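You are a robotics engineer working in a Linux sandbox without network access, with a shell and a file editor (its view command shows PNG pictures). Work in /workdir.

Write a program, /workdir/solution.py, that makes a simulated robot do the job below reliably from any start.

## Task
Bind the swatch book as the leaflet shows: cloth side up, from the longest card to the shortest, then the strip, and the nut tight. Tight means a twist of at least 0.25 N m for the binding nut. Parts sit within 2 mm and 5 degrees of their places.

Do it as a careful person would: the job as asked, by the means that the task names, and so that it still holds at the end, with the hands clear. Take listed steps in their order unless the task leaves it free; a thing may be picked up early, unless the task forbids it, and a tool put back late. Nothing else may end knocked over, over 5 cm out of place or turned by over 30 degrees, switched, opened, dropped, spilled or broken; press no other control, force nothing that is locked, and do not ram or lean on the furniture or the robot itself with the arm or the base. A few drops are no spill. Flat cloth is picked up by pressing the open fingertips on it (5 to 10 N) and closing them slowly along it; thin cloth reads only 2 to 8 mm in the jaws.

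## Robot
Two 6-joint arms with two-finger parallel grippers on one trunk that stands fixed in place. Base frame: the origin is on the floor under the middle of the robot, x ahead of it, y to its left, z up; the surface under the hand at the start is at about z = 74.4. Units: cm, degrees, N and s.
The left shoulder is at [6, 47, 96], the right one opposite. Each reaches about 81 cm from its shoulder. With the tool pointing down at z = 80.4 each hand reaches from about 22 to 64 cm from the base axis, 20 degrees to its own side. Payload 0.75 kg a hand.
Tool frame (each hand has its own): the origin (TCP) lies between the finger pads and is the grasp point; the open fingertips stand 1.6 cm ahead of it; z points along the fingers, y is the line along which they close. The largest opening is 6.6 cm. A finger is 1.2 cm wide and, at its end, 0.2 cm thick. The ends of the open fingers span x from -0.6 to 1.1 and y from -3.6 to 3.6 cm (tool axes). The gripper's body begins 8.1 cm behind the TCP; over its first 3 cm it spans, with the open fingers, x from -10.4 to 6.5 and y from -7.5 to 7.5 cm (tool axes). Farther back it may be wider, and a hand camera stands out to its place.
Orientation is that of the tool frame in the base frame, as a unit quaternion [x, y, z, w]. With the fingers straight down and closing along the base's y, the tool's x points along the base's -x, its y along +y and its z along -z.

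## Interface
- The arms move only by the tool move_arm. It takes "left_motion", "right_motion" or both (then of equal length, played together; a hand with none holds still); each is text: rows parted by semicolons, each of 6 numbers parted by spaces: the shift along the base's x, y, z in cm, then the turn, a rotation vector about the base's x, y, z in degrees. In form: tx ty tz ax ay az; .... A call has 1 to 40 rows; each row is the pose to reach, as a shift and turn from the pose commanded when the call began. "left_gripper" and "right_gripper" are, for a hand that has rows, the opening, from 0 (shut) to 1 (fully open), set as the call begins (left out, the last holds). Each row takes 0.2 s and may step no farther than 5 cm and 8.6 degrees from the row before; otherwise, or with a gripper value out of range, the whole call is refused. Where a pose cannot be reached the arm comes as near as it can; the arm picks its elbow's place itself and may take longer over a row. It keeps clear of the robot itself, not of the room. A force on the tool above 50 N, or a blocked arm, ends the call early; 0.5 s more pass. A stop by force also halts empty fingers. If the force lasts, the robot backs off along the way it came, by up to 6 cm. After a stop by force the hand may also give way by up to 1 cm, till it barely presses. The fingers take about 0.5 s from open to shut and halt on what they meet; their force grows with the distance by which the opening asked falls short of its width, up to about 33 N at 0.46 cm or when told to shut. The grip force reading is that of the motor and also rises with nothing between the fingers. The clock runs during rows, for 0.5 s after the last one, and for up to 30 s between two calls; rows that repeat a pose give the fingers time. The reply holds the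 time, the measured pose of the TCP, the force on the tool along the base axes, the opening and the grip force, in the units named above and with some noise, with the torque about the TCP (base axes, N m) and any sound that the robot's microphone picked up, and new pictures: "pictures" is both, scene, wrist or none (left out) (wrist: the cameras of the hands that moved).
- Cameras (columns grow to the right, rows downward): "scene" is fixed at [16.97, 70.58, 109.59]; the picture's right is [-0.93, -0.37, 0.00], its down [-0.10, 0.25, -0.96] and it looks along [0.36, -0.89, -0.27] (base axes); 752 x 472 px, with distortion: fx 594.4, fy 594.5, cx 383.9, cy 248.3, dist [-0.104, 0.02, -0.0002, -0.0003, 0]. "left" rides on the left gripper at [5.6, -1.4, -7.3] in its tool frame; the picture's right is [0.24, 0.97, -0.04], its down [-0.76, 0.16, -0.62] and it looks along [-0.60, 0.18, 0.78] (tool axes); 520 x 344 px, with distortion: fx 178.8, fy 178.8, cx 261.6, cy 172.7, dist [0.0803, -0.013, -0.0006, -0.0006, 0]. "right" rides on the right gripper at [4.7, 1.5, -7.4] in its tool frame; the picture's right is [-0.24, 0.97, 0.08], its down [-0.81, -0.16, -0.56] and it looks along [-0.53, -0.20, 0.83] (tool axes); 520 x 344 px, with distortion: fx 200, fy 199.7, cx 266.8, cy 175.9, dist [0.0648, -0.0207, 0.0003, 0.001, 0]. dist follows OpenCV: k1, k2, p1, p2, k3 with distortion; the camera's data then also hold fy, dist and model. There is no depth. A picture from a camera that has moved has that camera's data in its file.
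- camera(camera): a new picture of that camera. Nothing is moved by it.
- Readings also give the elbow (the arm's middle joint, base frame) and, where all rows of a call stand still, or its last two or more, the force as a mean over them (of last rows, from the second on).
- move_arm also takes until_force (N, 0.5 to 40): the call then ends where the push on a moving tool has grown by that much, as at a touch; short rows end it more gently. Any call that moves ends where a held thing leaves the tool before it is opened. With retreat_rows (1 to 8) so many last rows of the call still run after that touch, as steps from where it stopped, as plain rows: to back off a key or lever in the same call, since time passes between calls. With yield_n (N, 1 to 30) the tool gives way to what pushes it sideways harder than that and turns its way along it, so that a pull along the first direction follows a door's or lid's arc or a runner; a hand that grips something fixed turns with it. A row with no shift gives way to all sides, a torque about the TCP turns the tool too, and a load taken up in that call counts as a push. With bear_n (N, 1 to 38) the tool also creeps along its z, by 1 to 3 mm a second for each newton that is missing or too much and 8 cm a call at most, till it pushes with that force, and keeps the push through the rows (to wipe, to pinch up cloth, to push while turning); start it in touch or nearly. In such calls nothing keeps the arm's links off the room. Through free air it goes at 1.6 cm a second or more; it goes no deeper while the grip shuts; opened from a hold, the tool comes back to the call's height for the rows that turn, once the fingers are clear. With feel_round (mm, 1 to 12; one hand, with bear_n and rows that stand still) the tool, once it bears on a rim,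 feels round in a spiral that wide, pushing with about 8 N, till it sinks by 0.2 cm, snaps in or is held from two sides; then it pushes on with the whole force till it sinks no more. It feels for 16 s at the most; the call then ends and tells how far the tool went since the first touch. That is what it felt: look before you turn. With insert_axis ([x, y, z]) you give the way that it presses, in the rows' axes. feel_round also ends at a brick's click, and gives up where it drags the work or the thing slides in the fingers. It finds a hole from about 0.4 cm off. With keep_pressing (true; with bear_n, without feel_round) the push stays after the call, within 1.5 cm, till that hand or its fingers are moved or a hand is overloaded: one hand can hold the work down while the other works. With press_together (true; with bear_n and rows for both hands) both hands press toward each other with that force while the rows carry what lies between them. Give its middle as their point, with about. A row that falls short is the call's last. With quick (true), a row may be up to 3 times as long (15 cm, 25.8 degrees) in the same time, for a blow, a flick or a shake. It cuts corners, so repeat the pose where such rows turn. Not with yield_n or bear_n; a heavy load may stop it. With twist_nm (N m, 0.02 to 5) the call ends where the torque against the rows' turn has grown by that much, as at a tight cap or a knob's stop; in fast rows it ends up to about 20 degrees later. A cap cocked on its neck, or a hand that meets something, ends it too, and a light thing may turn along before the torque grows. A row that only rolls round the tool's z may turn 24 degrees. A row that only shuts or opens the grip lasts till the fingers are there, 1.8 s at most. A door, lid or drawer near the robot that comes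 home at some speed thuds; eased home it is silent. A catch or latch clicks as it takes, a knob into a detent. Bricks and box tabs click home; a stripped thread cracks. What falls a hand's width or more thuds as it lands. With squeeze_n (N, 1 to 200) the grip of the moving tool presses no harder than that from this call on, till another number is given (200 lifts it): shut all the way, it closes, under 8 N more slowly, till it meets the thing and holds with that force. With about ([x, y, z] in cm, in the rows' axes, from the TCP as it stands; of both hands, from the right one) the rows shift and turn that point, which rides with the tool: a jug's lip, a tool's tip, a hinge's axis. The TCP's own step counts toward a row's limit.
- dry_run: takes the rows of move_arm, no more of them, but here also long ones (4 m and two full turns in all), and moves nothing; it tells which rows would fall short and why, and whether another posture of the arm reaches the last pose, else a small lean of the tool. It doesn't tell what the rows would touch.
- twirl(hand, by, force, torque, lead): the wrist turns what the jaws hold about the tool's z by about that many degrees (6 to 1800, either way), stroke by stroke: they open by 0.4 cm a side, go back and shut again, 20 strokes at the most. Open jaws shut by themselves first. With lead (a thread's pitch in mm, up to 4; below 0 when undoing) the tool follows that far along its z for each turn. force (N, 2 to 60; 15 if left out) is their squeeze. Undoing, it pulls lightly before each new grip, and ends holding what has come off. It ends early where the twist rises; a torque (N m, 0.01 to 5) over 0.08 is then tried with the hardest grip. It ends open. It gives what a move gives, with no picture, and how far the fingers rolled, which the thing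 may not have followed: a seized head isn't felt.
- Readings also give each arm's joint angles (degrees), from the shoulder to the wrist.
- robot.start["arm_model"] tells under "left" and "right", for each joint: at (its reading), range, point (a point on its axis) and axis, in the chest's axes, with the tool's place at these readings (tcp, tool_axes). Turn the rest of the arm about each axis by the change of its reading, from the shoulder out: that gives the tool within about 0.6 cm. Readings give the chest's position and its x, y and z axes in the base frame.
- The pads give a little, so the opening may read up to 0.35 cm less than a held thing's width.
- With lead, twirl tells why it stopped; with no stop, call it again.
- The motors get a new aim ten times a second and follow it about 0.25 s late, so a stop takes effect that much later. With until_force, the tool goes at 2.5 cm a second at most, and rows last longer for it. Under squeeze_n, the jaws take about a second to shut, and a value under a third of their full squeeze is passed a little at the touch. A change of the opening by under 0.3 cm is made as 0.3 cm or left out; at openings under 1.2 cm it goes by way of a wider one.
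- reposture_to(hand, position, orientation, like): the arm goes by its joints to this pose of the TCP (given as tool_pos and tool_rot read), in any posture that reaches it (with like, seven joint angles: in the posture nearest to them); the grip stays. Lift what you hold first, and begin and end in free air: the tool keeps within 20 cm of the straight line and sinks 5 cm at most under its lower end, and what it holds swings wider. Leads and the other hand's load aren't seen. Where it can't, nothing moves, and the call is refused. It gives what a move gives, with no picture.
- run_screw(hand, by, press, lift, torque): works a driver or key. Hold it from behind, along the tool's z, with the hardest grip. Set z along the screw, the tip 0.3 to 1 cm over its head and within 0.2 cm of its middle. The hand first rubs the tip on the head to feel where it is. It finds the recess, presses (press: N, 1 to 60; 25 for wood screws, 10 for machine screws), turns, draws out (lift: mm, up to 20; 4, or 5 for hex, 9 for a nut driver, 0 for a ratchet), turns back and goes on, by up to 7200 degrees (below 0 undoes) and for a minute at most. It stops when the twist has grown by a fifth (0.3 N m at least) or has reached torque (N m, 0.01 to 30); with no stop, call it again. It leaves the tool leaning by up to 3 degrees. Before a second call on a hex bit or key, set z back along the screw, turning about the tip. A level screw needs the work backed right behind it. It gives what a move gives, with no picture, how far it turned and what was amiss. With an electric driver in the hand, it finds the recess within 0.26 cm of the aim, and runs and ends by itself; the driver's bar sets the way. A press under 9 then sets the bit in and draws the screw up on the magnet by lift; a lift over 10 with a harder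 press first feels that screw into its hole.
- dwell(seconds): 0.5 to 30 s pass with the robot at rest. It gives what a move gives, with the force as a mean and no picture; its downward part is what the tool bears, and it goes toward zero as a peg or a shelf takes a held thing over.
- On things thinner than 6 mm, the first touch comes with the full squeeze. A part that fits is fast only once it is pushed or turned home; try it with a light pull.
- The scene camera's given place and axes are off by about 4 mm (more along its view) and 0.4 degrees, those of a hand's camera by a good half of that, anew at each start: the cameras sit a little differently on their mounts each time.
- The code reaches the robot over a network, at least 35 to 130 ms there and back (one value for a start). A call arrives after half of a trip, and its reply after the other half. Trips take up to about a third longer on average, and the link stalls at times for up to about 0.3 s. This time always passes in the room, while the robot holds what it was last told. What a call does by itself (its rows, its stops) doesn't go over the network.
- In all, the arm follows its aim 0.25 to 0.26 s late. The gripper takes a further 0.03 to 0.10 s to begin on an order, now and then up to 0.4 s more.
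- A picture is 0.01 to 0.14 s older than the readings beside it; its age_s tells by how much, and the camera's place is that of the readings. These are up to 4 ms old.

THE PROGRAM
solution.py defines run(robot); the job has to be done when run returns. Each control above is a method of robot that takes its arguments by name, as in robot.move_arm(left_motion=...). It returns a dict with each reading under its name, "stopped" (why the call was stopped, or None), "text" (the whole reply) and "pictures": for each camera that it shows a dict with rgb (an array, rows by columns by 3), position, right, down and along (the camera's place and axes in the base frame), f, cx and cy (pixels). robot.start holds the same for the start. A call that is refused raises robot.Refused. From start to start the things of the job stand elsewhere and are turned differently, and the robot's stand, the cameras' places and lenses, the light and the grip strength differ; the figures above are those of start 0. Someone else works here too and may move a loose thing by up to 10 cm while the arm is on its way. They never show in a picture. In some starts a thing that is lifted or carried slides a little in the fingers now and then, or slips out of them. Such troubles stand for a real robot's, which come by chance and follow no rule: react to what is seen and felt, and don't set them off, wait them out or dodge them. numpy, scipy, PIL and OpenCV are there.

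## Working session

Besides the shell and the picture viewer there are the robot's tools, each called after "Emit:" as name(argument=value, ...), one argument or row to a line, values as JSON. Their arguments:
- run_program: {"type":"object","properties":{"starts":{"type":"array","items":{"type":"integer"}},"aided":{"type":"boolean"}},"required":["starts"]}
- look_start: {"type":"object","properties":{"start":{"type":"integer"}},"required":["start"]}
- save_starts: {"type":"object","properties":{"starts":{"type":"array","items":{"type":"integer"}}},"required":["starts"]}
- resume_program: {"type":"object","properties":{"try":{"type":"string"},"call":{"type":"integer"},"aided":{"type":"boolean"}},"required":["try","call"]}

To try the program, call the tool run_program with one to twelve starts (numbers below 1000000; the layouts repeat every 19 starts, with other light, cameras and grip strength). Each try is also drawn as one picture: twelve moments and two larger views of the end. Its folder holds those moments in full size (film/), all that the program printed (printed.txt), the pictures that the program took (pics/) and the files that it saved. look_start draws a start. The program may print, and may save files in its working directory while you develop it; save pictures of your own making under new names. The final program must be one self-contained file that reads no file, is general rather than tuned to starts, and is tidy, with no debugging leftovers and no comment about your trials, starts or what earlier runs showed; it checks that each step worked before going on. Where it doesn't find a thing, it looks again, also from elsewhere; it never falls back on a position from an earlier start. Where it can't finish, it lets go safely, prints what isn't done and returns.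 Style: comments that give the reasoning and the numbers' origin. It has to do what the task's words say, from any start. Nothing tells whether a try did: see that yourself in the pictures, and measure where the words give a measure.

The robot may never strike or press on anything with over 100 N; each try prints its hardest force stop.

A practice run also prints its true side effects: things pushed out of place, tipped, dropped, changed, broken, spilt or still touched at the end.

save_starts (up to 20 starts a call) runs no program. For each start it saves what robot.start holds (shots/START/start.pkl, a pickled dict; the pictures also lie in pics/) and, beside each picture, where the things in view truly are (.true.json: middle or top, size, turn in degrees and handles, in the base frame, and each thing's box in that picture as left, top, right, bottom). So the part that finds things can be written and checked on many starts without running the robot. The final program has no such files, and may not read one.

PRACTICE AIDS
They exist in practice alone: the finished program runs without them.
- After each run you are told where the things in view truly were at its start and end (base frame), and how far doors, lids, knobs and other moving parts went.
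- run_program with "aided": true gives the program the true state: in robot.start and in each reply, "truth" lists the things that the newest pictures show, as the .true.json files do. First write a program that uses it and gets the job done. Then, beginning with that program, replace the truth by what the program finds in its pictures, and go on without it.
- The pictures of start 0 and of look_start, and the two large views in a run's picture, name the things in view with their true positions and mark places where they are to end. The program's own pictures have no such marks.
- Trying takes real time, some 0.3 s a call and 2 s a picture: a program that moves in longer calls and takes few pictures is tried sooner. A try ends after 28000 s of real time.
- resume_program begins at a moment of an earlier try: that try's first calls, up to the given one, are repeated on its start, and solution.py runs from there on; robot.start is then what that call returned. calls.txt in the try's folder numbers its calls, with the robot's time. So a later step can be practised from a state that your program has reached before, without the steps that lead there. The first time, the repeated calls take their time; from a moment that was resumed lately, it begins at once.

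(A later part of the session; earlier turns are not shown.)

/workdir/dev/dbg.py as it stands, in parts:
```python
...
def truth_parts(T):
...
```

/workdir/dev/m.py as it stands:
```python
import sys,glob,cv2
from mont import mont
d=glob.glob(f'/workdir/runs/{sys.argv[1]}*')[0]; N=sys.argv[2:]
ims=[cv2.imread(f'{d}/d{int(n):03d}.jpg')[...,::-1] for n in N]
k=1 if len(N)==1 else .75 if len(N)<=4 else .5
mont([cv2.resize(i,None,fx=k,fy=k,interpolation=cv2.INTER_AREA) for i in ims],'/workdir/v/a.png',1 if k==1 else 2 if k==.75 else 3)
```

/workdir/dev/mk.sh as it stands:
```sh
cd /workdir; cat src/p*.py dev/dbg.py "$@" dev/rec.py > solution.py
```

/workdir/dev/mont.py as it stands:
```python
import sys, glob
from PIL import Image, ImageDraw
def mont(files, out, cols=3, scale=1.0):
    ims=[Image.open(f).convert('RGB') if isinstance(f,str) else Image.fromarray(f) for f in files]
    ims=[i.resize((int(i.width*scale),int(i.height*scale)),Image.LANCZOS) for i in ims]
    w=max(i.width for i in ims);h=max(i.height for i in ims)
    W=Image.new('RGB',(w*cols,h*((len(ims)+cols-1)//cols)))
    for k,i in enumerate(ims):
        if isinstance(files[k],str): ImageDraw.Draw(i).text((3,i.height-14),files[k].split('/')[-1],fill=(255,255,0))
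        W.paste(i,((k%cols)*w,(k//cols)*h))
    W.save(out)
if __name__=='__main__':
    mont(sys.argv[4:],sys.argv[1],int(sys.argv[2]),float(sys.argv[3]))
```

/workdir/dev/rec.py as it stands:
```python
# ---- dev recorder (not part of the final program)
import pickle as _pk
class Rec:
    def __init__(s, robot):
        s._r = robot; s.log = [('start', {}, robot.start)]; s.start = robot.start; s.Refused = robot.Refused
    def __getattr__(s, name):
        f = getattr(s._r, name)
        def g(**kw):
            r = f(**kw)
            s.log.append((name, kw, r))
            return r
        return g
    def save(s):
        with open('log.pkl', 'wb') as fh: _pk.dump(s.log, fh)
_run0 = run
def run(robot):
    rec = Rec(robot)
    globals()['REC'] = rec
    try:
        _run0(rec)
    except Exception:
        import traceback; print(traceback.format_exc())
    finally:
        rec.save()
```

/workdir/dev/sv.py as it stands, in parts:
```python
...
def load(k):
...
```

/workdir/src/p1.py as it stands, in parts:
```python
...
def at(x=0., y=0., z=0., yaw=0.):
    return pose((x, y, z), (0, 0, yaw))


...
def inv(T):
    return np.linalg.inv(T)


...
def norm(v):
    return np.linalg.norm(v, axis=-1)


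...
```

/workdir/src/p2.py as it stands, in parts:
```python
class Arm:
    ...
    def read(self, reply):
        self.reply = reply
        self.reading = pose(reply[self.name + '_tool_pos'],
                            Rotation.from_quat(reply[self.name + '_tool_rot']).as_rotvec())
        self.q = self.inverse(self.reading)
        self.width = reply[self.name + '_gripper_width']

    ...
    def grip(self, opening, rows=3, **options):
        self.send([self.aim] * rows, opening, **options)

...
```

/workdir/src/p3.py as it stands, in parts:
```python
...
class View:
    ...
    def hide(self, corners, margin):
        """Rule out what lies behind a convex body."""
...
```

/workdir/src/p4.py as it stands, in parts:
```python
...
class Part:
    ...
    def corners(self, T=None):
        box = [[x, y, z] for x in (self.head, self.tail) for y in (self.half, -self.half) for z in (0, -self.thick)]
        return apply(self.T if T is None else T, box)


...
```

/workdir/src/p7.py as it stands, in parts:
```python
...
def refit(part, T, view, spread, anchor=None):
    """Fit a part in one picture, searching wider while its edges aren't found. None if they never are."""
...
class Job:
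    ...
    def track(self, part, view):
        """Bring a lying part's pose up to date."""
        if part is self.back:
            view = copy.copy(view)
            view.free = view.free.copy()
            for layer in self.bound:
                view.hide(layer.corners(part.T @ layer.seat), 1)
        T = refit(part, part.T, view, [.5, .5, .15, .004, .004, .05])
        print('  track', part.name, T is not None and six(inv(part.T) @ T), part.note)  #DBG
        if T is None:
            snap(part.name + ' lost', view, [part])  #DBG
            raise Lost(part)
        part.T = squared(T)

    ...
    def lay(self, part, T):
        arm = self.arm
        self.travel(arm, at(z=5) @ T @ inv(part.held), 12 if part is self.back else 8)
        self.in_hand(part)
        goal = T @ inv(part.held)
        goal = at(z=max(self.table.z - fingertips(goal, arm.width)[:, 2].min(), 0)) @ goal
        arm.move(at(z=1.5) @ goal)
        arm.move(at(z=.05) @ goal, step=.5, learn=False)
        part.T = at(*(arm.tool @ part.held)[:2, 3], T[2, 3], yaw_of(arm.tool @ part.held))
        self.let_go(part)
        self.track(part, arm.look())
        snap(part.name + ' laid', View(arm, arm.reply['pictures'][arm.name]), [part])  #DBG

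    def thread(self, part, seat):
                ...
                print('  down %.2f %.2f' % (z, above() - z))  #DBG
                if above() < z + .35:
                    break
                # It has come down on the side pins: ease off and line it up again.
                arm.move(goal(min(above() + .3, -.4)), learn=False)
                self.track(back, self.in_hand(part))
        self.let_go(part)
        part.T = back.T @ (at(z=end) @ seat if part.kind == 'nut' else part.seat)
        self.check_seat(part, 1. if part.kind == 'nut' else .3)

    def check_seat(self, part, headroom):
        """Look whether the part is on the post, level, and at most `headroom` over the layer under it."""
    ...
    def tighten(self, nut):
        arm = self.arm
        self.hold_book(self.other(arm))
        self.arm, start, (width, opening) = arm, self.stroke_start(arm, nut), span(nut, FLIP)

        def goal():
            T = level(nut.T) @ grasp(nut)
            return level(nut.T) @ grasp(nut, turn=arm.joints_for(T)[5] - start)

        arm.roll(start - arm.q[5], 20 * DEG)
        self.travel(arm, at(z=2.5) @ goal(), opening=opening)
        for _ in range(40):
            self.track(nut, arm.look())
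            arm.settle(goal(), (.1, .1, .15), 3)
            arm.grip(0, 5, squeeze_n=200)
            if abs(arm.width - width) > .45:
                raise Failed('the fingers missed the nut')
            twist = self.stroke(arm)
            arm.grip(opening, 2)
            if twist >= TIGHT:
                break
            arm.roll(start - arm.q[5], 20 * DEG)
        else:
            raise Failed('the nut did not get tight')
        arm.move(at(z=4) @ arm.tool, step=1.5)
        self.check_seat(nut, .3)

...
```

```bash
cd /workdir && grep -v truth runs/023_start0/printed.txt | awk '/Trying again/{c++} c<2' | cut -c1-110 | sed 's/  */ /g' | awk 'NR<=62 || /leg/{p=1} /card 2 leg|card 3 leg|card 4 leg/{print; p=0} p' | head -150
```

```text
back [(0.2, np.float64(1.03))]
back leg 7.5 right [ -0.32 -0.55 3.55 14.65 -25.37 58.76] [ 44. -39. 74.6 0. 0. 90. ] call 43
 track back [ 0.07 -0.1 0.01 0. -0. -0.21] 1.00 48 /1
 track back [-0.06 -0.06 -0.01 -0. -0. 0.07] 1.00 55 /1
 track back [ 0.02 0.04 -0.02 -0. -0. 0.03] 1.00 56 /1
 err [ 0.01 -0.01 -0.08 -0.09 0.13 0.08] [-13.6, -11.6, 3.2]
 hand [ 0.03 -0.02 -0.02 -0.12 -0.23 -0.01] 1.00 52 /1 0.47
 hand [ 0.01 -0.01 -0.01 0.04 -0.14 0.01] 1.00 51 /1 0.47
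 track back [ 0.02 0.04 -0.02 -0. -0. -0.07] 1.00 43 /1
back leg 0.0 right [-0.3 0. 3.79 -0. 0. 0. ] False call 73
 track back [-0.01 -0.02 0. -0. -0.05 0.27] 1.00 102 /1
 track back [-0.03 0.01 0.02 -0.01 -0.06 -0.06] 1.00 92 /1
 track back [ 0.02 -0. -0.01 -0.01 -0.07 -0.04] 1.00 88 /1
 err [ 0.06 0.16 -0.08 -0.4 0.1 -0.13] [1.1, 1.6, 2.8]
 hand [-0.01 -0.14 0.02 -0.81 -0.31 -0.49] 1.00 51 /1 0.47
 hand [ 0.01 -0.01 0.04 -0.05 -0.06 0.04] 0.80 41 /1 0.47
 track back [ 0.04 -0.04 0.07 0. -0.01 -0.06] 1.00 84 /1
card 1 leg 5.1 right [-12.6 0. 0.9 -0. 0. 0. ] [ 43. -36. 74.49 0. 0. 96. ] call 96
 track card 1 [ 0.07 -0.08 0.19 0.01 0.08 -0.09] 1.00 165 /1
 track card 1 [-0.05 -0.03 -0.03 0. -0. -0.06] 1.00 164 /1
 track card 1 [ 0.03 -0.01 -0.01 0. 0. -0.01] 0.97 156 /1
 err [ 0.05 -0.04 0.08 -0.04 -0.15 -0.1 ] [-12.8, -9.2, 1.7]
 hand [ 0.01 0.06 -0.04 -0. -0.01 -0.03] 0.87 103 /1 5.7
 hand [ 0.03 -0.01 -0.05 -0.07 0.34 -0.07] 0.88 102 /1 5.7
 track card 1 [ 0.01 -0.11 0.05 0.01 0.01 -0.28] 1.00 170 /1
card 1 leg 0.0 right [-0.6 0. 0.9 -0. 0. 0. ] False call 124
 track card 1 [-0.06 0.01 0.03 0.01 -0.1 -0.08] 0.98 332 /1
 track card 1 [-0.01 0.02 -0.03 0.01 -0.17 0.04] 0.96 325 /1
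 track card 1 [-0.03 0.03 -0.01 0.02 -0.13 0.1 ] 0.94 320 /1
 err [-0.19 -0.07 0.21 0.17 -0.09 0.14] [-7.2, -3.5, 13.6]
 hand [ 0.05 0.08 0.08 0.44 -0.59 0.18] 0.87 273 /1 5.7
 hand [ 0.02 0.02 -0.01 -0.32 0.26 0.09] 0.84 264 /1 5.7
 track back [ 0.01 -0.01 0.01 0. -0. -0.09] 1.00 55 /1
 hand [-0.01 -0. -0.01 -0.03 0.03 -0.05] 0.87 271 /1 5.7
 track back [-0.02 0.02 0. 0. -0. -0.11] 1.00 53 /1
 hand [-0. -0. 0.01 0.04 -0.07 -0. ] 0.87 273 /1 5.7
 track back [-0.01 -0.02 0. -0. -0. -0.13] 1.00 37 /1
 peck [ 0.08 0.05 -0.48] [-0.4, 0.1, 2.9]
 hand [-0.01 0. -0.02 0.07 0.04 -0. ] 0.86 270 /1 5.7
 track back [ 0.01 0.02 0.02 0. -0. 0.17] 1.00 36 /1
 down -1.27 -0.23
 down -2.04 0.29
 down -2.81 0.40
 hand [ 0.01 -0.01 0. -0.1 -0.02 -0.03] 0.86 271 /1 5.7
 track back [-0.16 -0.06 -0. -0. -0. 0.21] 1.00 35 /1
 down -2.81 0.12
 down -3.58 0.12
 track back [-0.07 -0.04 -0.06 -0.01 -0.24 0.08] 1.00 200 /1
 seat [ 0.04 -0.05 0.21 -0.15 -0.67 -0.15] 0.98 331 /1
card 2 leg 0.3 left [-0.49 0. 0.92 -0. 6. 0. ] False call 160
 track card 2 [ 0.02 0.01 0.14 -0.01 -0.16 0.26] 0.70 214 /3
 track card 2 [-0.01 -0.02 0.04 -0.01 -0.31 0. ] 0.68 209 /3
 track card 2 [ 0. 0. 0.01 -0.01 -0.32 -0.07] 0.68 208 /3
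 err [ 0.12 -0. 0.12 0.16 0.11 -0.13] [0.7, -1.7, 2.3]
 hand [ 0.06 -0.06 0.03 0.19 -0.68 -0.42] 0.62 167 /3 5.7
 hand [-0.01 -0.01 -0. -0.06 0.03 -0.06] 0.62 166 /3 5.7
 track back [ 0.06 -0.11 0.07 -0.01 -0. -0.2 ] 1.00 60 /1
 hand [ 0. -0. 0.01 0.02 -0.05 0.01] 0.63 169 /3 5.7
 track back [-0.03 -0.04 0.01 0. -0. 0.13] 1.00 61 /1
 hand [-0.01 0. -0.01 0.05 -0.17 0.04] 0.64 174 /3 5.7
 track back [ 0.12 0. -0.01 0. 0. 0.05] 1.00 42 /1
 peck [-0.01 0.02 -0.23] [-3.7, 7.2, 4.6]
 peck [ 0.09 0.1 -0.77] [-8.7, 13.5, 1.9]
 hand [ 0.01 0. 0.01 0.06 -0.02 0.03] 0.63 169 /3 5.7
 track back [ 0.08 0.05 -0.02 0. -0. 0.26] 0.99 42 /1
 down -1.23 0.13
 down -1.96 -0.05
 down -2.69 0.14
 track back [ 0.01 0.07 -0.06 -0. -0.25 0. ] 1.00 199 /1
 seat [ 0.04 0.05 0.17 0.08 -0.87 -0.12] 0.67 205 /3
card 3 leg 0.0 right [-0.6 0. 0.9 -0. 0. 0. ] False call 197
card 4 leg 0.0 right [-0.6 0. 0.9 -0. 0. 0. ] False call 230
card 5 leg 5.9 left [-5.51 0. 0.86 -0. -6. -0. ] [57. 26. 74.49 0. 0. 6. ] call 282
 track card 5 [-0.06 0.1 0.11 -0.02 -0.01 -0.21] 0.99 203 /1
 track card 5 [-0.05 0.03 -0.01 -0.03 -0.05 -0.05] 0.97 189 /1
 track card 5 [-0.03 -0.01 -0.01 -0.04 -0.08 -0.03] 0.94 178 /1
 err [ 0.06 0.04 0.01 -0.11 0.17 0.25] [-3.0, 2.0, 4.0]
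 hand [-0.04 0.05 -0.17 -0.33 1.19 -0.08] 0.80 114 /1 5.7
 hand [ 0. 0. -0.02 -0.35 0.39 -0.04] 0.80 114 /1 5.7
 track card 5 [ 0.11 -0. 0.04 -0.03 -0.01 -0.01] 1.00 211 /1
card 5 leg 1.3 left [-0.6 0. 0.9 -0. 0. 0. ] False call 311
 track card 5 [ 0.04 -0.01 -0.08 -0.02 -0.11 0.24] 1.00 211 /1
 track card 5 [-0.04 0.05 0. -0.03 -0.16 -0.05] 0.99 209 /1
 track card 5 [-0.04 -0. -0.01 -0.04 -0.19 -0.02] 0.97 205 /1
 err [ 0.11 0.09 0.12 0.06 0.01 -0.06] [4.1, -1.9, 5.8]
 hand [ 0.1 -0.07 0.18 -0.18 -1.34 -0.48] 0.78 139 /3 5.7
 hand [-0.11 -0.03 -0.12 0.19 -1.43 -0.04] 0.81 145 /1 5.7
 track back [ 0.01 -0.11 -0.05 0. -0.01 -0.08] 1.00 72 /1
 hand [0.02 0. 0.02 0.02 0.05 0.07] 0.80 142 /3 5.7
 track back [ 0. -0.03 0.03 -0. -0. 0.07] 1.00 59 /1
 hand [ 0.03 0.02 0.02 -0.18 -0.11 0.22] 0.80 143 /1 5.7
 track back [-0.02 -0.02 -0.11 -0. -0.2 -0.16] 1.00 75 /1
 peck [-0.11 0.1 0.06] [5.6, -6.0, 8.9]
 hand [-0.11 -0.04 -0.17 0.86 1.19 -0.46] 0.73 132 /3 5.7
 track back [-0.02 0.11 -0.03 -0. -0.09 0.18] 0.99 75 /1
 hand [-0.02 -0.01 -0.06 0.51 0.68 0.1 ] 0.71 129 /3 5.7
 track back [-0.01 -0.02 0.01 -0.01 -0.14 -0.03] 1.00 81 /1
 peck [ 0.03 0.13 -0.21] [3.8, -6.9, 7.0]
 peck [ 0.13 -0.17 -1.38] [4.9, -8.4, 1.6]
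 hand [ 0.07 0.01 0.13 0.31 -1.73 -0.14] 0.84 151 /1 5.7
 track back [ 0.06 -0.06 -0.02 -0.01 -0.12 -0.04] 0.98 104 /1
 down -1.12 -0.17
 down -1.74 0.07
 down -2.36 -0.09
 track back [-0.14 0.12 -0.01 -0. -0.05 0.36] 0.99 137 /1
 seat [ 0.09 -0.06 0.35 0.03 -1.32 0.29] 0.91 193 /1
Trying again: the card 5 is not in its place
call 354
search card 5 None [ 37.36 -2.81 76.25 -0. -0. -172.65]
card 5 leg 1.6 right [-0.6 0. 0.9 -0. 0. 0. ] False call 365
 track card 5 [-0.06 0.11 0.01 0.01 -0.1 0.2 ] 0.97 203 /1
 track card 5 [-0.01 -0.02 0.02 0.02 -0.14 0.01] 0.95 200 /1
 track card 5 [ 0.02 0.01 0.02 0.03 -0.18 -0.16] 0.90 189 /1
 err [-0.12 0.05 -0.05 -0.14 -0.22 -0. ] [-3.1, -3.1, 3.1]
 hand [-0.01 -0.06 0.07 -0.02 -1.14 0.04] 0.93 171 /1 5.74
 hand [-0.01 -0.01 0. 0.09 -0.07 -0.05] 0.90 167 /1 5.74
 track back [-0.08 -0.08 0.12 0.01 0. -0.49] 1.00 55 /1
 hand [ 0. 0. -0.01 0.04 0.08 0.02] 0.91 168 /1 5.74
 track back [-0. -0. 0.05 0. 0. -0.18] 1.00 55 /1
 hand [ 0. -0. -0. -0.04 0. -0.01] 0.93 172 /1 5.74
 track back [-0.01 0.03 -0.05 0.01 -0.09 -0.48] 0.95 77 /1
 peck [-0.13 -0.19 -0.34] [3.3, 2.4, 2.4]
 peck [-0.03 0.02 -0.84] [2.8, 2.3, 3.8]
 hand [-0. -0. -0.02 0.02 0.12 -0.01] 0.88 162 /1 5.74
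 track back [-0.14 -0.06 -0.09 -0.01 -0.11 0.61] 0.99 86 /1
 down -1.01 0.04
 down -1.52 0.15
 down -2.03 -0.12
 track back [-0.04 0.03 -0.07 -0.02 0.03 0.02] 0.80 159 /3
 seat [ 0.01 0.08 0.3 -0.05 -0.9 0.02] 0.96 201 /1
```

```bash
cd /workdir && cat runs/023_start0/printed.txt | awk '/Trying again/{c++} c>=2 && c<4' | sed 's/  */ /g' | cut -c1-330 | head -50; ls runs/023_start0/*.jpg | tail -3; cd dev; N=$(ls ../runs/023_start0/*.jpg | wc -l); python m.py 023 $((N-5)) $((N-4)) $((N-3)) $((N-2)) $((N-1)) $N
```

```text
Trying again: the card 5 is not in its place
 truth [('swatch book', [45.2, -1.8, 76.6], 97.0, 0), ('green satin', [44.9, -1.8, 75.1], 96.0, 0), ('cream cotto', [43.8, -2.0, 75.4], 96.0, 0), ('red satin s', [42.7, -2.1, 75.7], 97.0, 0), ('grey wool s', [41.8, -2.3, 76.0], 95.0, 0), ('purple lini', [40.8, -2.3, 76.3], 97.0, 0), ('black crepe', [41.1, -11.3, 76.3], 97.0, 0),
call 399
search card 5 None [ 37.7 -2.79 76.25 -0. -0. -173.37]
card 5 leg 1.7 right [-0.6 0. 0.9 -0. 0. 0. ] False call 410
 track card 5 [-0.01 -0. 0.02 0.01 -0.07 0.11] 0.95 201 /1
 track card 5 [ 0. 0.03 0.01 0.02 -0.16 -0.01] 0.94 198 /1
 track card 5 [ 0.01 -0.03 0.03 0.02 -0.19 0.04] 0.91 191 /1
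 err [-0.01 0.06 -0.04 -0.26 -0.12 -0.04] [-6.5, -9.1, 2.4]
Trying again: stopped in row 1 (right hand): the held thing left the tool; the commanded pose is now the measured one
 truth [('swatch book', [45.1, -1.9, 76.6], 96.0, 0), ('green satin', [44.8, -1.9, 75.1], 96.0, 0), ('cream cotto', [43.8, -2.1, 75.4], 96.0, 0), ('red satin s', [42.7, -2.2, 75.7], 97.0, 0), ('grey wool s', [41.7, -2.3, 76.0], 96.0, 0), ('purple lini', [40.8, -2.4, 77.7], 96.0, 19), ('black crepe', [41.1, -11.3, 76.3], 97.0, 0)
call 422
 hand False 0.03 1 /3 0.0
runs/023_start0/d039.jpg
runs/023_start0/d040.jpg
runs/023_start0/d041.jpg
```

View /workdir/v/a.png

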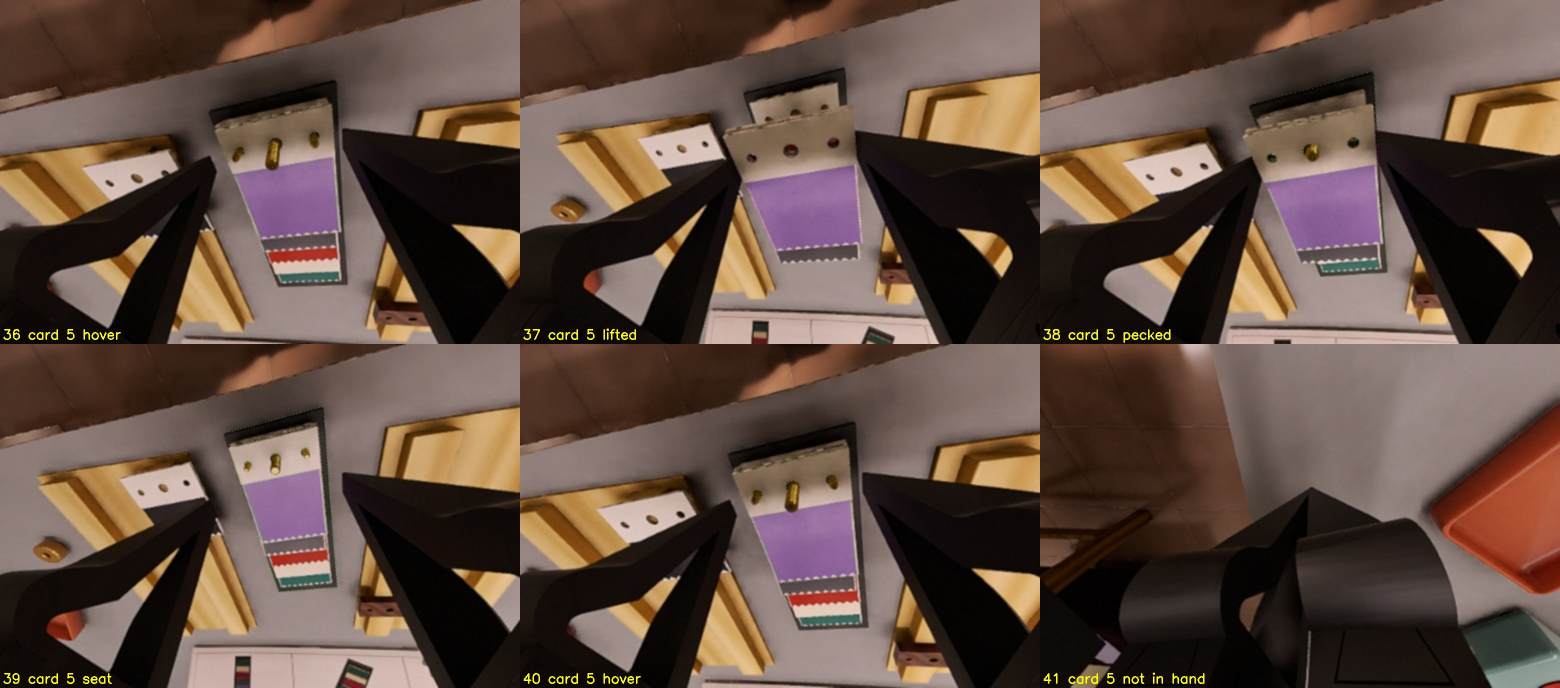

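```bash
cd /workdir && python - <<'E'
s=open('src/p7.py').read()
s=s.replace('''            for layer in self.bound:
                view.hide(layer.corners(part.T @ layer.seat), 1)
''','''            for layer in self.bound:
                view.hide(layer.corners(part.T @ layer.seat), 1)
            part.T = at(z=self.table.z + part.thick - part.T[2, 3]) @ part.T
''')
s=s.replace("T = refit(part, part.T, view, [.5, .5, .15, .004, .004, .05])","T = refit(part, part.T, view, [.5, .5, .03 if part is self.back else .15, .004, .004, .05])")
s=s.replace("self.check_seat(part, 1. if part.kind == 'nut' else .3)","self.check_seat(part, 1.3 if part.kind == 'nut' else .6)")
s=s.replace("self.check_seat(nut, .3)","self.check_seat(nut, .5)")
s=s.replace('''        arm = self.arm
        if part.held is None or arm.width < .15:
''','''        arm = self.arm
        arm.grip(None)
        if part.held is not None:
            part.T = arm.tool @ part.held
        if part.held is None or arm.width < .15:
''')
open('src/p7.py','w').write(s)
s=open('dev/dbg.py').read()
s+='''
import builtins as _b, re as _re
_LOG=[]
def print(*a):
    t=_re.sub(' +',' ',' '.join(str(x) for x in a)); _LOG.append(t)
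    if 'REC' in globals(): open('log.txt','a').write(t+'\\n')
    else: _b.print(*a)
def verdict(rec):
    T={}
    for n,kw,r in rec.log:
        for t in r.get('truth',[]): T[t['name']]=t
    o=''
    if T:
        P=truth_parts(list(T.values())); b=P.pop('back'); h=0
        for k in ('green','cream','red','grey','purple','black','strip','nut'):
            h+=P[k].thick; d=(inv(b.T)@P[k].T)[:3,3]-[0,0,h]
            if norm(d)>.25: o+=' %s OFF %s'%(k,d.round(1) if norm(d)<3 else '')
    _b.print('VERDICT',o or 'ok',[l[14:60] for l in _LOG if l.startswith('Trying')][:5],[l[:110] for l in _LOG if l.startswith(('Stopped','The swatch'))])
'''
open('dev/dbg.py','w').write(s)
s=open('dev/rec.py').read()
s=s.replace("import traceback; print(traceback.format_exc())","import traceback; _b.print(traceback.format_exc()[-600:])").replace("        rec.save()","        verdict(rec)\n        if any(l.startswith(('Trying', 'Stopped')) for l in _LOG): rec.save()")
open('dev/rec.py','w').write(s)
E
sh dev/mk.sh; du -sh runs; df -h . | tail -1
```

```text
1.6G	runs
/dev/vda        252G  3.2G   78G   4% /
```

Emit:
run_program(
  starts=[0],
  aided=true,
)

```text
start 0: the program ran to its end; ended at 904 s after 640 calls; force stops 1, the hardest at 56 N; side effects: swatch back is still touched; swatch strip is still touched; swatch nut is still touched; picture: runs/024_start0/film.png
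truly, at the start (base frame, cm): swatch book back middle [48.1, -1.4, 76.6], turned -94.0 degrees; green satin swatch middle [55.0, -11.3, 76.3], turned -87.0 degrees; cream cotton swatch middle [43.7, 16.6, 76.3], turned 85.0 degrees; red satin swatch middle [57.8, -19.5, 76.3], turned 102.0 degrees; grey wool swatch middle [43.6, -19.8, 76.3], turned -87.0 degrees; purple lining swatch middle [58.8, 16.5, 76.3], turned -73.0 degrees; black crepe swatch middle [41.1, -11.3, 76.3], turned 97.0 degrees; binding strip middle [55.3, 7.7, 76.5], turned -88.0 degrees; binding nut middle [45.9, -27.9, 75.1], turned -15.0 degrees; card rest middle [50.6, -15.6, 75.3], turned -87.0 degrees; card rest middle [50.0, 11.9, 75.3], turned -88.0 degrees; orange tray middle [56.3, -37.5, 75.7], turned -29.0 degrees
truly, at the end (base frame, cm): swatch book back middle [18.0, -36.5, 94.1], turned -66.0 degrees; green satin swatch middle [18.4, -36.5, 92.6], turned -66.0 degrees; cream cotton swatch middle [19.3, -36.0, 92.9], turned -66.0 degrees; red satin swatch middle [20.2, -35.6, 93.2], turned -66.0 degrees; grey wool swatch middle [21.1, -35.1, 93.6], turned -66.0 degrees; purple lining swatch middle [27.6, -32.2, 94.0], turned 114.0 degrees; black crepe swatch middle [26.7, -32.5, 94.3], turned 114.0 degrees; binding strip middle [24.9, -33.3, 94.8], turned -66.0 degrees; binding nut middle [24.7, -33.1, 96.7], turned -45.0 degrees; jar lid middle [52.8, 33.7, 75.6], turned -106.0 degrees; puffer bulb middle [53.6, 43.9, 77.4], turned -92.0 degrees; card rest middle [50.6, -15.6, 75.3], turned -87.0 degrees; orange tray middle [56.3, -37.5, 75.7], turned -29.0 degrees; card rest middle [50.0, 11.9, 75.3], turned -88.0 degrees; tension nut middle [46.4, -60.9, 75.2], turned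 -57.0 degrees
VERDICT  purple OFF [-0.1  0.   0.3] black OFF [0.  0.1 0.2] nut OFF [-0.   0.4  0.9] ['the strip is not in its place', 'the nut is not in its place', 'the back is not where it was', 'stopped in row 8 (right hand): the force on th', 'the nut is not seen in the hand'] ['Stopped, because the nut could not be brought to its place. Not done: nut.']
```

```bash
cd /workdir && grep -v truth runs/024_start0/log.txt | awk '/card 4 leg/{p=1} p' | grep -v "hand \[" | cut -c1-120 | head -120; ls runs/024_start0/*.jpg | tail -1
```

```text
card 4 leg 0.0 right [-0.6 0. 0.9 -0. 0. 0. ] False call 242
 track card 4 [-0.08 0.01 0.08 0.02 -0.04 -0.12] 0.99 241 /1
 track card 4 [ 0. -0.01 -0. 0.02 -0.1 0.07] 0.99 239 /1
 track card 4 [-0.03 0. 0.01 -0.02 0.08 0.02] 0.96 233 /1
 err [-0.16 0.01 0.18 0.19 0.04 0.1 ] [2.3, 2.2, 2.1]
 track back [ 0.02 -0.02 0.01 0.02 0.01 0.13] 1.00 53 /1
 track back [ 0. 0. 0.01 0.02 -0. -0.3 ] 1.00 56 /1
 track back [-0.05 -0. 0. 0.01 -0.01 0.07] 0.95 35 /1
 peck [ 0.09 0.04 -0.6 ] [-0.7, -0.3, 3.0]
 track back [ 0.01 0.1 0. 0.01 -0.01 0.43] 0.87 33 /1
 down -1.04 0.06
 down -1.57 0.02
 down -2.11 0.02
 track back [-0.06 -0.02 0.01 0.03 -0.12 0.05] 0.97 195 /1
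 seat [ 0.07 0.01 0.23 -0.12 -0.8 0.45] 0.98 237 /1
card 5 leg 5.6 left [-5.51 0. 0.86 -0. -6. -0. ] [57. 26. 74.45 0. 0. 6. ] call 281
 track card 5 [-0.06 0.09 0.1 -0.02 -0.01 -0.08] 0.99 203 /1
 track card 5 [-0.08 0.02 -0. -0.03 -0.05 -0.09] 0.97 192 /1
 track card 5 [-0.01 0.01 0.01 -0.03 -0.07 -0.03] 0.95 184 /1
 err [ 0.07 0.18 -0.31 -0.51 0.39 0.07] [-11.6, 7.8, 2.0]
 track card 5 [ 0.11 -0.02 0.06 -0.03 -0.01 0.06] 1.00 211 /1
card 5 leg 1.0 left [-0.6 0. 0.9 -0. 0. 0. ] False call 309
 track card 5 [ 0.05 0.02 -0.08 -0.01 -0.1 0.16] 1.00 211 /1
 track card 5 [-0.06 0.01 -0.01 -0.02 -0.15 -0.01] 1.00 211 /1
 track card 5 [-0.03 0.02 0.01 -0.04 -0.19 0.06] 0.99 208 /1
 err [-0.06 0.03 0.15 0.03 -0.21 -0.01] [1.3, -0.1, 4.6]
 track back [ 0. -0.05 0.01 -0.01 0.01 -0.23] 1.00 64 /1
 track back [ 0.01 -0.03 0.01 -0.02 -0. 0.1 ] 1.00 57 /1
 track back [-0.02 -0.05 -0. -0. -0.18 0.02] 1.00 79 /1
 peck [ 0.03 -0.04 -0.46] [0.6, -1.3, 3.0]
 track back [ 0.01 0.02 -0. -0.01 -0.1 0.06] 1.00 91 /1
 down -1.12 -0.15
 down -1.73 -0.18
 down -2.35 0.03
 track back [-0.11 -0.09 0.01 -0.04 -0.15 -0.23] 1.00 200 /1
 seat [-0.03 0.09 0.15 0.12 -0.83 -0.06] 0.96 203 /1
card 6 leg 0.0 right [-0.6 0. 0.9 -0. 0. 0. ] False call 343
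 track card 6 [ 0.04 0.03 0.12 0.01 -0.03 -0.11] 1.00 179 /1
 track card 6 [-0. -0.01 0.01 0.01 -0.06 -0.1 ] 0.95 170 /1
 track card 6 [ 0.03 -0.01 -0.02 0.01 -0.07 0.11] 0.95 169 /1
 err [ 0.08 -0.03 0.2 0.18 0.06 -0.12] [-7.3, -5.9, 3.2]
 track back [ 0.04 0.09 -0. -0. -0.01 0.19] 0.63 40 /3
 track back [-0.03 0.02 -0.01 -0.01 -0.13 -0.18] 1.00 85 /1
 track back [-0.02 0.01 -0. -0. -0.1 0.05] 1.00 113 /1
 peck [ 0.28 0.33 -1.11] [-8.3, -11.2, 1.9]
 track back [ 0.07 0.25 -0. -0.01 -0.12 0.76] 0.97 120 /1
 down -0.92 -0.16
 down -1.34 -0.09
 track back [-0.04 0.02 -0.01 -0. -0.15 -0.08] 0.91 162 /1
 seat [ 0.02 -0.01 0.27 0.44 -0.96 0.1 ] 0.96 171 /1
strip leg 0.9 left [ -0.73 0. 0.87 -0. -18. -0. ] False call 377
 track strip [-0.04 0.04 0.08 0. -0.01 -0.14] 0.95 94 /1
 track strip [-0.07 -0.01 -0.02 0.01 -0.01 -0.11] 0.96 96 /1
 track strip [-0.04 -0. 0.02 0. -0.01 0.06] 0.94 94 /1
 err [-0.02 -0.08 0.02 0.13 0.07 0.07] [-11.7, 11.1, 2.1]
 track back [ 0.09 -0.13 0.01 0.01 0.11 -0.35] 1.00 54 /1
 track back [ 0. -0.02 0.01 0.01 0.08 -0.21] 0.84 38 /1
 track back [ 0. 0.04 0.01 0.01 0.06 -0.14] 0.80 32 /3
 peck [ 0.11 -0.24 0. ] [2.5, -8.0, 7.2]
 track back [0. 0.03 0.01 0.01 0.05 0.33] 0.91 32 /1
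 track back [ 0. -0.02 0.01 0.01 0.05 -0.22] 1.00 32 /1
 peck [ 0.1 -0.35 -0.14] [-0.7, 2.2, 3.9]
 peck [-0.06 0. -1.03] [1.0, -4.0, 1.6]
 track back [-0. 0.1 0. 0. 0.01 0.91] 0.95 20 /1
 down -0.95 0.06
 down -1.41 0.40
 track back [-0. 0.21 -0. -0.01 -0.03 0.68] 0.97 29 /1
 down -1.41 0.21
 down -1.86 0.56
 track back [-0. -0.01 0. -0. -0. -0.32] 1.00 19 /1
 down -1.86 0.20
 track back [ 0.23 0.16 -0. -0.01 0.03 -0.27] 0.82 88 /1
 seat [ 0.39 0.19 0.85 -1.1 0.02 0.42] 0.76 76 /3
Trying again: the strip is not in its place
call 427
search strip None [36.77 -3.82 77.35 0. 0. 8. ]
strip leg 1.9 right [ 0.3 -0. 0.88 -0. -0. 180. ] False call 442
 track strip [ 0.03 -0.01 0.07 -0. -0. 0.09] 0.90 89 /1
 track strip [ 0.01 -0.01 -0.01 -0. -0. 0.28] 0.92 92 /1
 track strip [-0. -0.02 0.01 0. -0. -0.03] 0.84 83 /1
 err [ 0.06 0.01 0.14 0.04 0.2 -0.12] [-0.1, 2.2, 3.5]
 track back [ 0. 0.19 0.01 -0.01 0.08 0.8 ] 1.00 40 /1
 track back [ 0. 0.03 0.01 -0.01 0.05 0.11] 1.00 28 /1
 track back [-0. -0.04 -0. -0. 0. -0.41] 1.00 21 /1
 peck [-0. 0.01 -0.5 ] [1.2, 1.3, 3.5]
 track back [-0. 0.06 0. 0. -0. 0.2 ] 1.00 20 /1
 down -1.11 0.06
 down -1.71 -0.03
 track back [-0.06 -0.02 0.01 -0.01 0.04 0.14] 1.00 40 /1
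 seat [-0.02 0.05 0.17 -0.41 -0.42 -0.31] 0.85 84 /1
nut leg 0.7 right [-0.15 0. 0.48 -0. 0. 0. ] False call 476
 track nut [-0.17 0.15 -0.04 0. 0. -0. ] 0.85 41 /2
 track nut [-0.04 -0.03 0.01 -0. 0. 0. ] 0.79 38 /3
 track nut [-0.02 -0.03 0.02 -0. 0.01 -0. ] 0.76 36 /3
 err [ 0.02 0.01 0.1 0.11 -0.07 -0.07] [2.0, 0.2, 3.4]
 track back [-0.03 -0.01 0. 0.01 0.07 -0.13] 0.74 69 /3
 track back [-0.04 0.01 -0. -0.01 -0.06 0.04] 0.70 64 /3
 track back [-0.01 0. 0. 0. -0.04 -0.08] 0.69 59 /3
 peck [ 0.07 0.2 -0.18] [-5.4, -7.3, 7.2]
 peck [-0.19 -0.1 -0.19] [-9.2, -12.6, 8.4]
 track back [-0.22 -0.08 -0.01 -0.02 -0.11 0.69] 0.56 34 /3
 track back [-0.66 0. -0. 0. 0.01 -0.44] 0.83 49 /1
 peck [-0.01 0.05 -0.21] [1.2, 2.6, 5.9]
 peck [-0.17 -0.12 -0.2 ] [-7.3, -11.5, 6.7]
 track back [-0.25 -0.13 -0. -0.01 -0.08 0.46] 0.58 37 /3
 track back [-0.84 0.07 0.01 0.02 0.09 -0.72] 0.86 55 /2
 peck [-0.12 -0.08 -0.25] [-9.9, -12.2, 2.2]
 peck [-0.17 -0.12 -0.28] [5.5, 5.9, 11.6]
 track back [-0.21 -0.1 -0.01 -0.02 -0.12 0.48] 0.60 41 /3
 track back [-0.54 -0.03 0.01 0.01 0.09 -0.29] 0.58 48 /3
 peck [-0.05 -0.09 -0.28] [3.8, 4.7, 6.6]
 peck [-0.09 -0.14 -0.29] [0.2, -0.5, 9.0]
 track back [-0.14 -0.13 -0.01 -0.02 -0.15 0.53] 0.54 33 /3
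 track back [-1.06 -0.23 0.01 0.02 0.14 -0.56] 0.81 42 /2
 peck [-0.02 0.01 -0.3 ] [-4.9, -5.8, 4.6]
 peck [-0.12 -0.11 -0.32] [-7.8, -10.8, 5.1]
 track back [-0.17 -0.11 -0.01 -0.02 -0.12 0.54] 0.58 37 /3
 track back [-0.67 -0.01 0.01 0.02 0.15 -0.44] 0.78 47 /3
 peck [ 0.19 0.18 -0.33] [-10.5, -12.5, 5.3]
 peck [-0.07 -0.07 -0.37] [-10.6, -11.6, 4.2]
runs/024_start0/d063.jpg
```

```bash
cd /workdir/dev; python m.py 024 39 40 41 42 43 44 45 48 49 50 53 54
```

```text
(no output)
```

View /workdir/v/a.png

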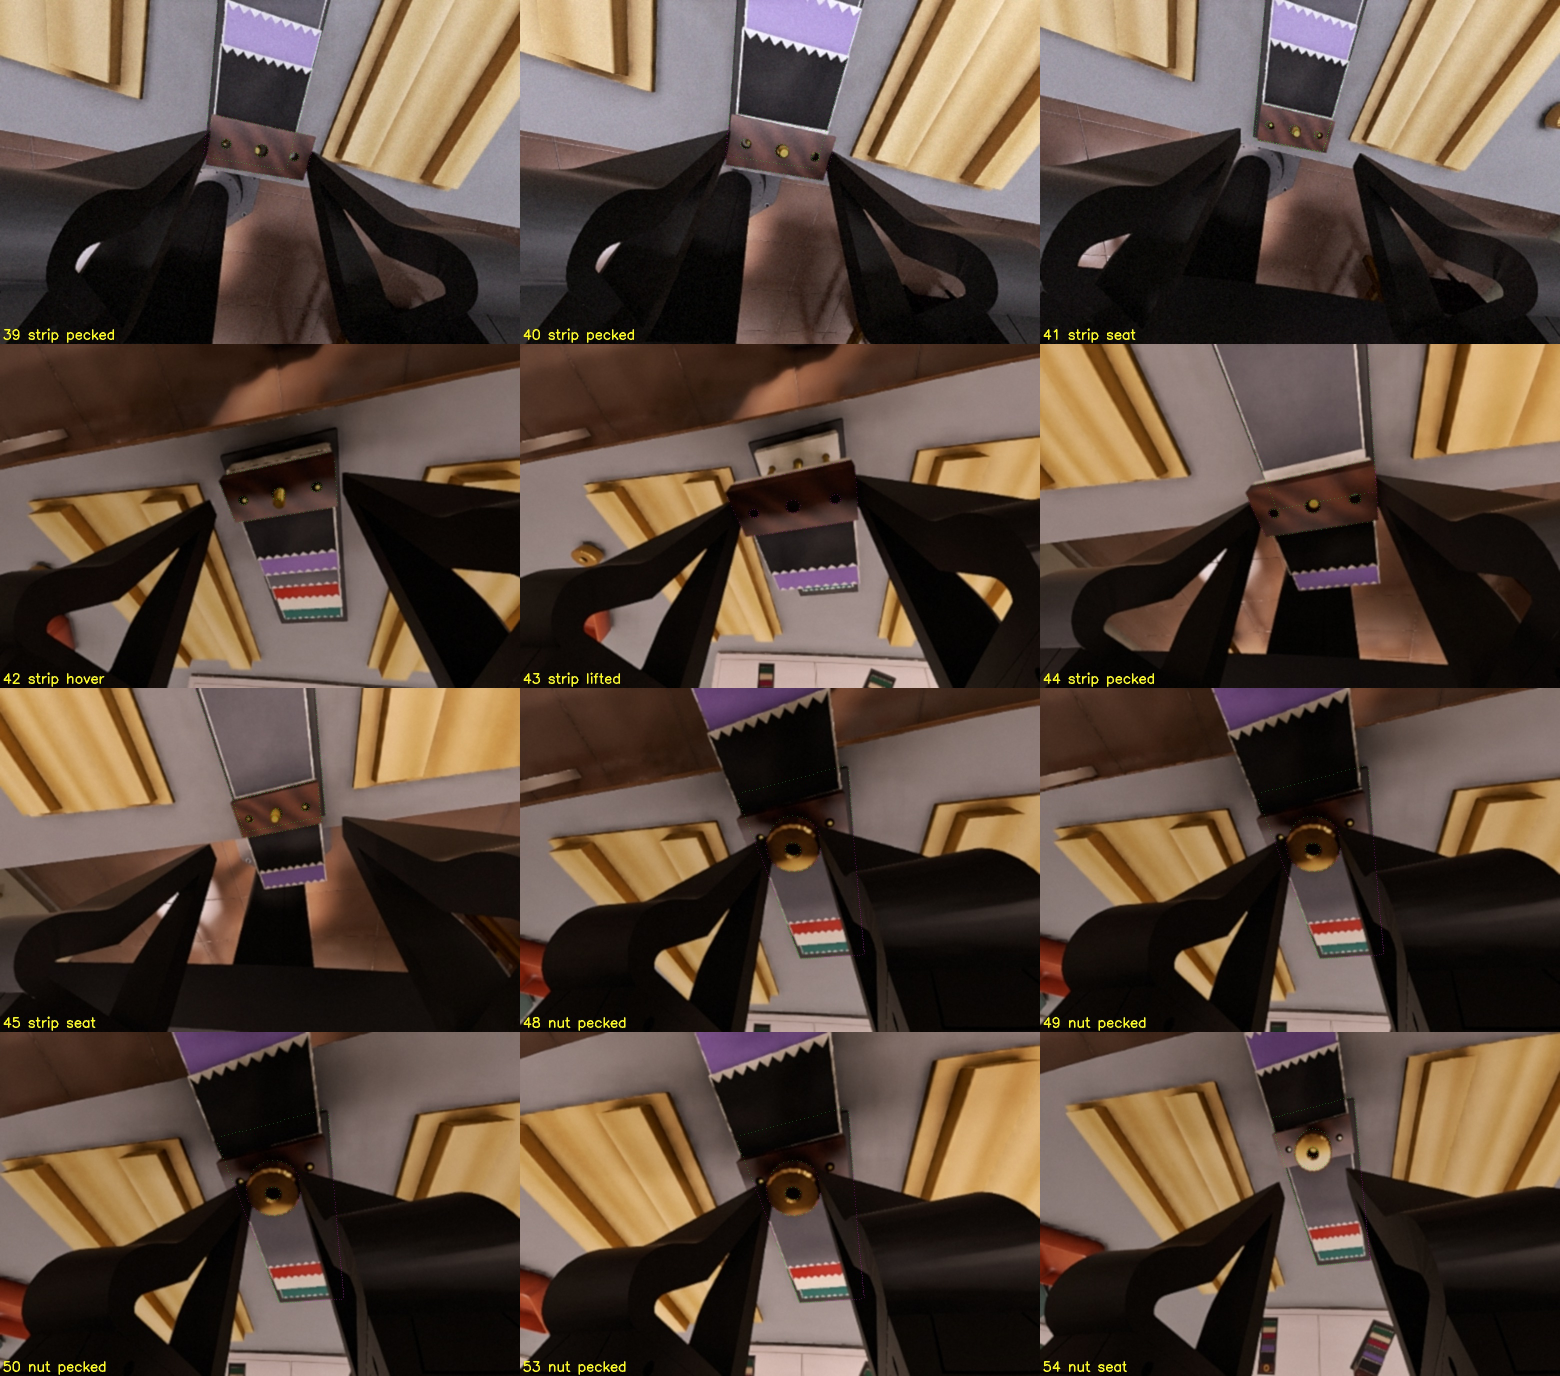

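```bash
cd /workdir/dev; cat > lg.py <<'E'
import pickle,sys,glob
L=pickle.load(open(glob.glob(f'/workdir/runs/{sys.argv[1]}*/log.pkl')[0],'rb'))
for i in range(int(sys.argv[2]),min(int(sys.argv[3]),len(L))):
    n,kw,r=L[i]; h='left' if 'left_motion' in kw or kw.get('hand')=='left' else 'right'
    print(i,h[0],'%.0f'%r['clock'],r[h+'_tool_pos'],'F',r[h+'_force'],'w',r[h+'_gripper_width'],(r['stopped'] or '')[:60],[l[:80] for l in r['text'].split('\n') if 'sound' in l or 'hear' in l] or '',*[(t['name'][:9],t['centre'],t['yaw'],t['tilt']) for t in r.get('truth',[]) if r['pictures'] and any(k in t['name'] for k in sys.argv[4:])])
E
python lg.py 024 446 456 strip black purple; python lg.py 024 480 508 'binding nut' book; grep -v truth ../runs/024_start0/log.txt | awk '/nut leg/{p=1} p' | grep "hand \[" | head -8
```

```text
446 r 658 [37.17, -4.26, 84.69] F [-6.8, -12.2, 1.0] w 6.6  
447 r 659 [37.21, -4.21, 84.68] F [-8.6, -10.9, 0.4] w 6.6   ('purple li', [39.9, -3.3, 76.3], 98.0, 0) ('black cre', [38.9, -3.5, 76.6], 98.0, 0) ('binding s', [36.8, -3.8, 77.2], -82.0, 0)
448 r 660 [37.21, -4.16, 81.77] F [0.7, 1.8, 3.0] w 6.6  
449 r 661 [37.23, -4.16, 81.69] F [0.4, 2.8, 3.7] w 6.6   ('purple li', [39.9, -3.3, 76.3], 98.0, 0) ('black cre', [38.9, -3.5, 76.6], 98.0, 0) ('binding s', [36.8, -3.8, 77.2], -82.0, 0)
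450 r 662 [37.15, -4.34, 79.99] F [-3.1, -3.3, 1.5] w 6.6  
451 r 663 [37.15, -4.36, 79.95] F [-3.3, -3.3, 2.8] w 6.6   ('purple li', [39.9, -3.3, 76.3], 98.0, 0) ('black cre', [38.9, -3.5, 76.6], 98.0, 0) ('binding s', [36.8, -3.8, 77.2], -82.0, 0)
452 r 664 [37.3, -4.16, 79.12] F [-6.1, -4.8, 2.1] w 6.6  
453 r 665 [37.27, -4.15, 78.7] F [-0.1, 2.2, 3.5] w 6.6  
454 r 667 [37.24, -4.2, 78.5] F [3.6, 5.0, 3.4] w 5.74  
455 r 669 [37.18, -4.26, 83.29] F [0.8, 0.8, -4.8] w 5.74  
480 r 702 [45.46, -27.97, 79.07] F [2.4, 0.2, 4.0] w 3.81   ('swatch bo', [44.1, -2.8, 76.6], 98.0, 0) ('binding n', [45.9, -27.9, 75.1], -15.0, 0)
481 r 703 [45.65, -28.22, 77.58] F [-0.8, 0.4, 3.1] w 3.81  
482 r 704 [45.63, -28.23, 77.53] F [-2.0, 0.7, 3.4] w 3.81   ('swatch bo', [44.1, -2.8, 76.6], 98.0, 0) ('binding n', [45.9, -27.9, 75.1], -15.0, 0)
483 r 705 [45.69, -28.18, 76.6] F [1.3, -0.6, 3.3] w 3.81  
484 r 706 [45.68, -28.17, 76.28] F [2.0, 0.2, 3.4] w 3.81  
485 r 708 [45.67, -28.15, 76.24] F [1.4, -0.5, 1.2] w 2.45  
486 r 710 [45.68, -28.09, 81.3] F [-0.5, -0.8, -5.4] w 2.45  
487 r 711 [45.67, -28.09, 81.3] F [0.3, -0.3, -6.1] w 2.45   ('swatch bo', [44.1, -2.8, 76.6], 98.0, 0) ('binding n', [45.9, -27.8, 80.2], -15.0, 0)
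488 r 712 [45.79, -28.03, 84.22] F [-0.9, 0.1, -6.2] w 2.45  
489 r 714 [46.39, -21.95, 84.35] F [-8.1, -6.4, 0.3] w 2.45  
490 r 716 [45.72, -15.67, 84.41] F [-9.2, -8.6, 0.4] w 2.45  
491 r 718 [43.81, -9.45, 84.37] F [-10.3, -10.5, 0.4] w 2.45  
492 r 721 [40.7, -3.7, 84.4] F [-10.4, -13.2, -0.5] w 2.45  
493 r 722 [40.72, -3.71, 83.12] F [-6.8, -8.1, 0.9] w 2.45  
494 r 722 [40.69, -3.79, 82.96] F [-2.3, -1.1, 1.6] w 2.45   ('swatch bo', [44.1, -2.8, 76.6], 98.0, 0) ('binding n', [40.3, -3.4, 81.3], 173.0, 1)
495 r 723 [38.67, -3.83, 81.56] F [11.0, 13.9, -3.8] w 2.45  
496 r 724 [38.65, -3.84, 81.56] F [12.0, 14.2, -3.9] w 2.45   ('swatch bo', [44.1, -2.8, 76.6], 98.0, 0) ('binding n', [38.3, -3.4, 79.9], 174.0, 0)
497 r 725 [36.99, -4.28, 81.22] F [10.0, 12.1, -3.6] w 2.45  
498 r 726 [36.96, -4.31, 81.19] F [9.8, 12.3, -3.1] w 2.45   ('swatch bo', [44.1, -2.8, 76.6], 98.0, 0) ('binding n', [36.6, -3.9, 79.5], 174.0, 0)
499 r 727 [37.21, -4.35, 81.17] F [-6.2, -7.7, 1.5] w 2.45  
500 r 728 [37.19, -4.33, 81.15] F [-8.3, -12.0, 1.2] w 2.45  
501 r 729 [37.03, -4.36, 80.96] F [6.1, 8.1, -0.9] w 2.45  
502 r 730 [37.16, -4.4, 81.07] F [-3.4, -4.4, -2.8] w 2.45  
503 r 732 [37.07, -4.51, 80.64] F [-5.4, -7.3, 7.2] w 2.45  
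504 r 733 [37.29, -4.18, 80.63] F [-9.2, -12.6, 8.4] w 2.45  
505 r 734 [37.3, -4.16, 80.63] F [-8.3, -10.6, 8.3] w 2.45   ('swatch bo', [44.3, -2.6, 76.5], 99.0, 0) ('binding n', [36.9, -3.8, 79.0], 174.0, 0)
506 r 735 [37.31, -4.19, 81.2] F [-0.6, -0.9, -6.6] w 2.45  
507 r 736 [37.3, -4.19, 81.25] F [-1.1, 0.3, -7.2] w 2.45   ('swatch bo', [44.3, -2.6, 77.1], 99.0, 1) ('binding n', [36.9, -3.8, 79.6], 174.0, 1)
 hand [-0.05 0.02 0. 0. 0. 0. ] 0.59 18 /3 2.45
 hand [ 0.14 -0.1 -0.01 0. 0. 0. ] 0.65 20 /3 2.45
 hand [ 0.05 0.04 -0.02 -0. 0. 0. ] 0.85 26 /1 2.45
 hand [-0.01 0. -0.01 -0. -0. -0. ] 0.76 23 /3 2.45
 hand [ 0.06 0.02 -0.01 0. -0. -0. ] 0.73 22 /3 2.45
 hand [-0.01 0. -0.01 0. -0. -0. ] 0.83 26 /1 2.45
 hand [-0. 0.01 -0.01 0. -0. -0. ] 0.80 25 /3 2.45
 hand [-0.01 -0. -0.01 0. -0. -0. ] 0.84 26 /1 2.45
```

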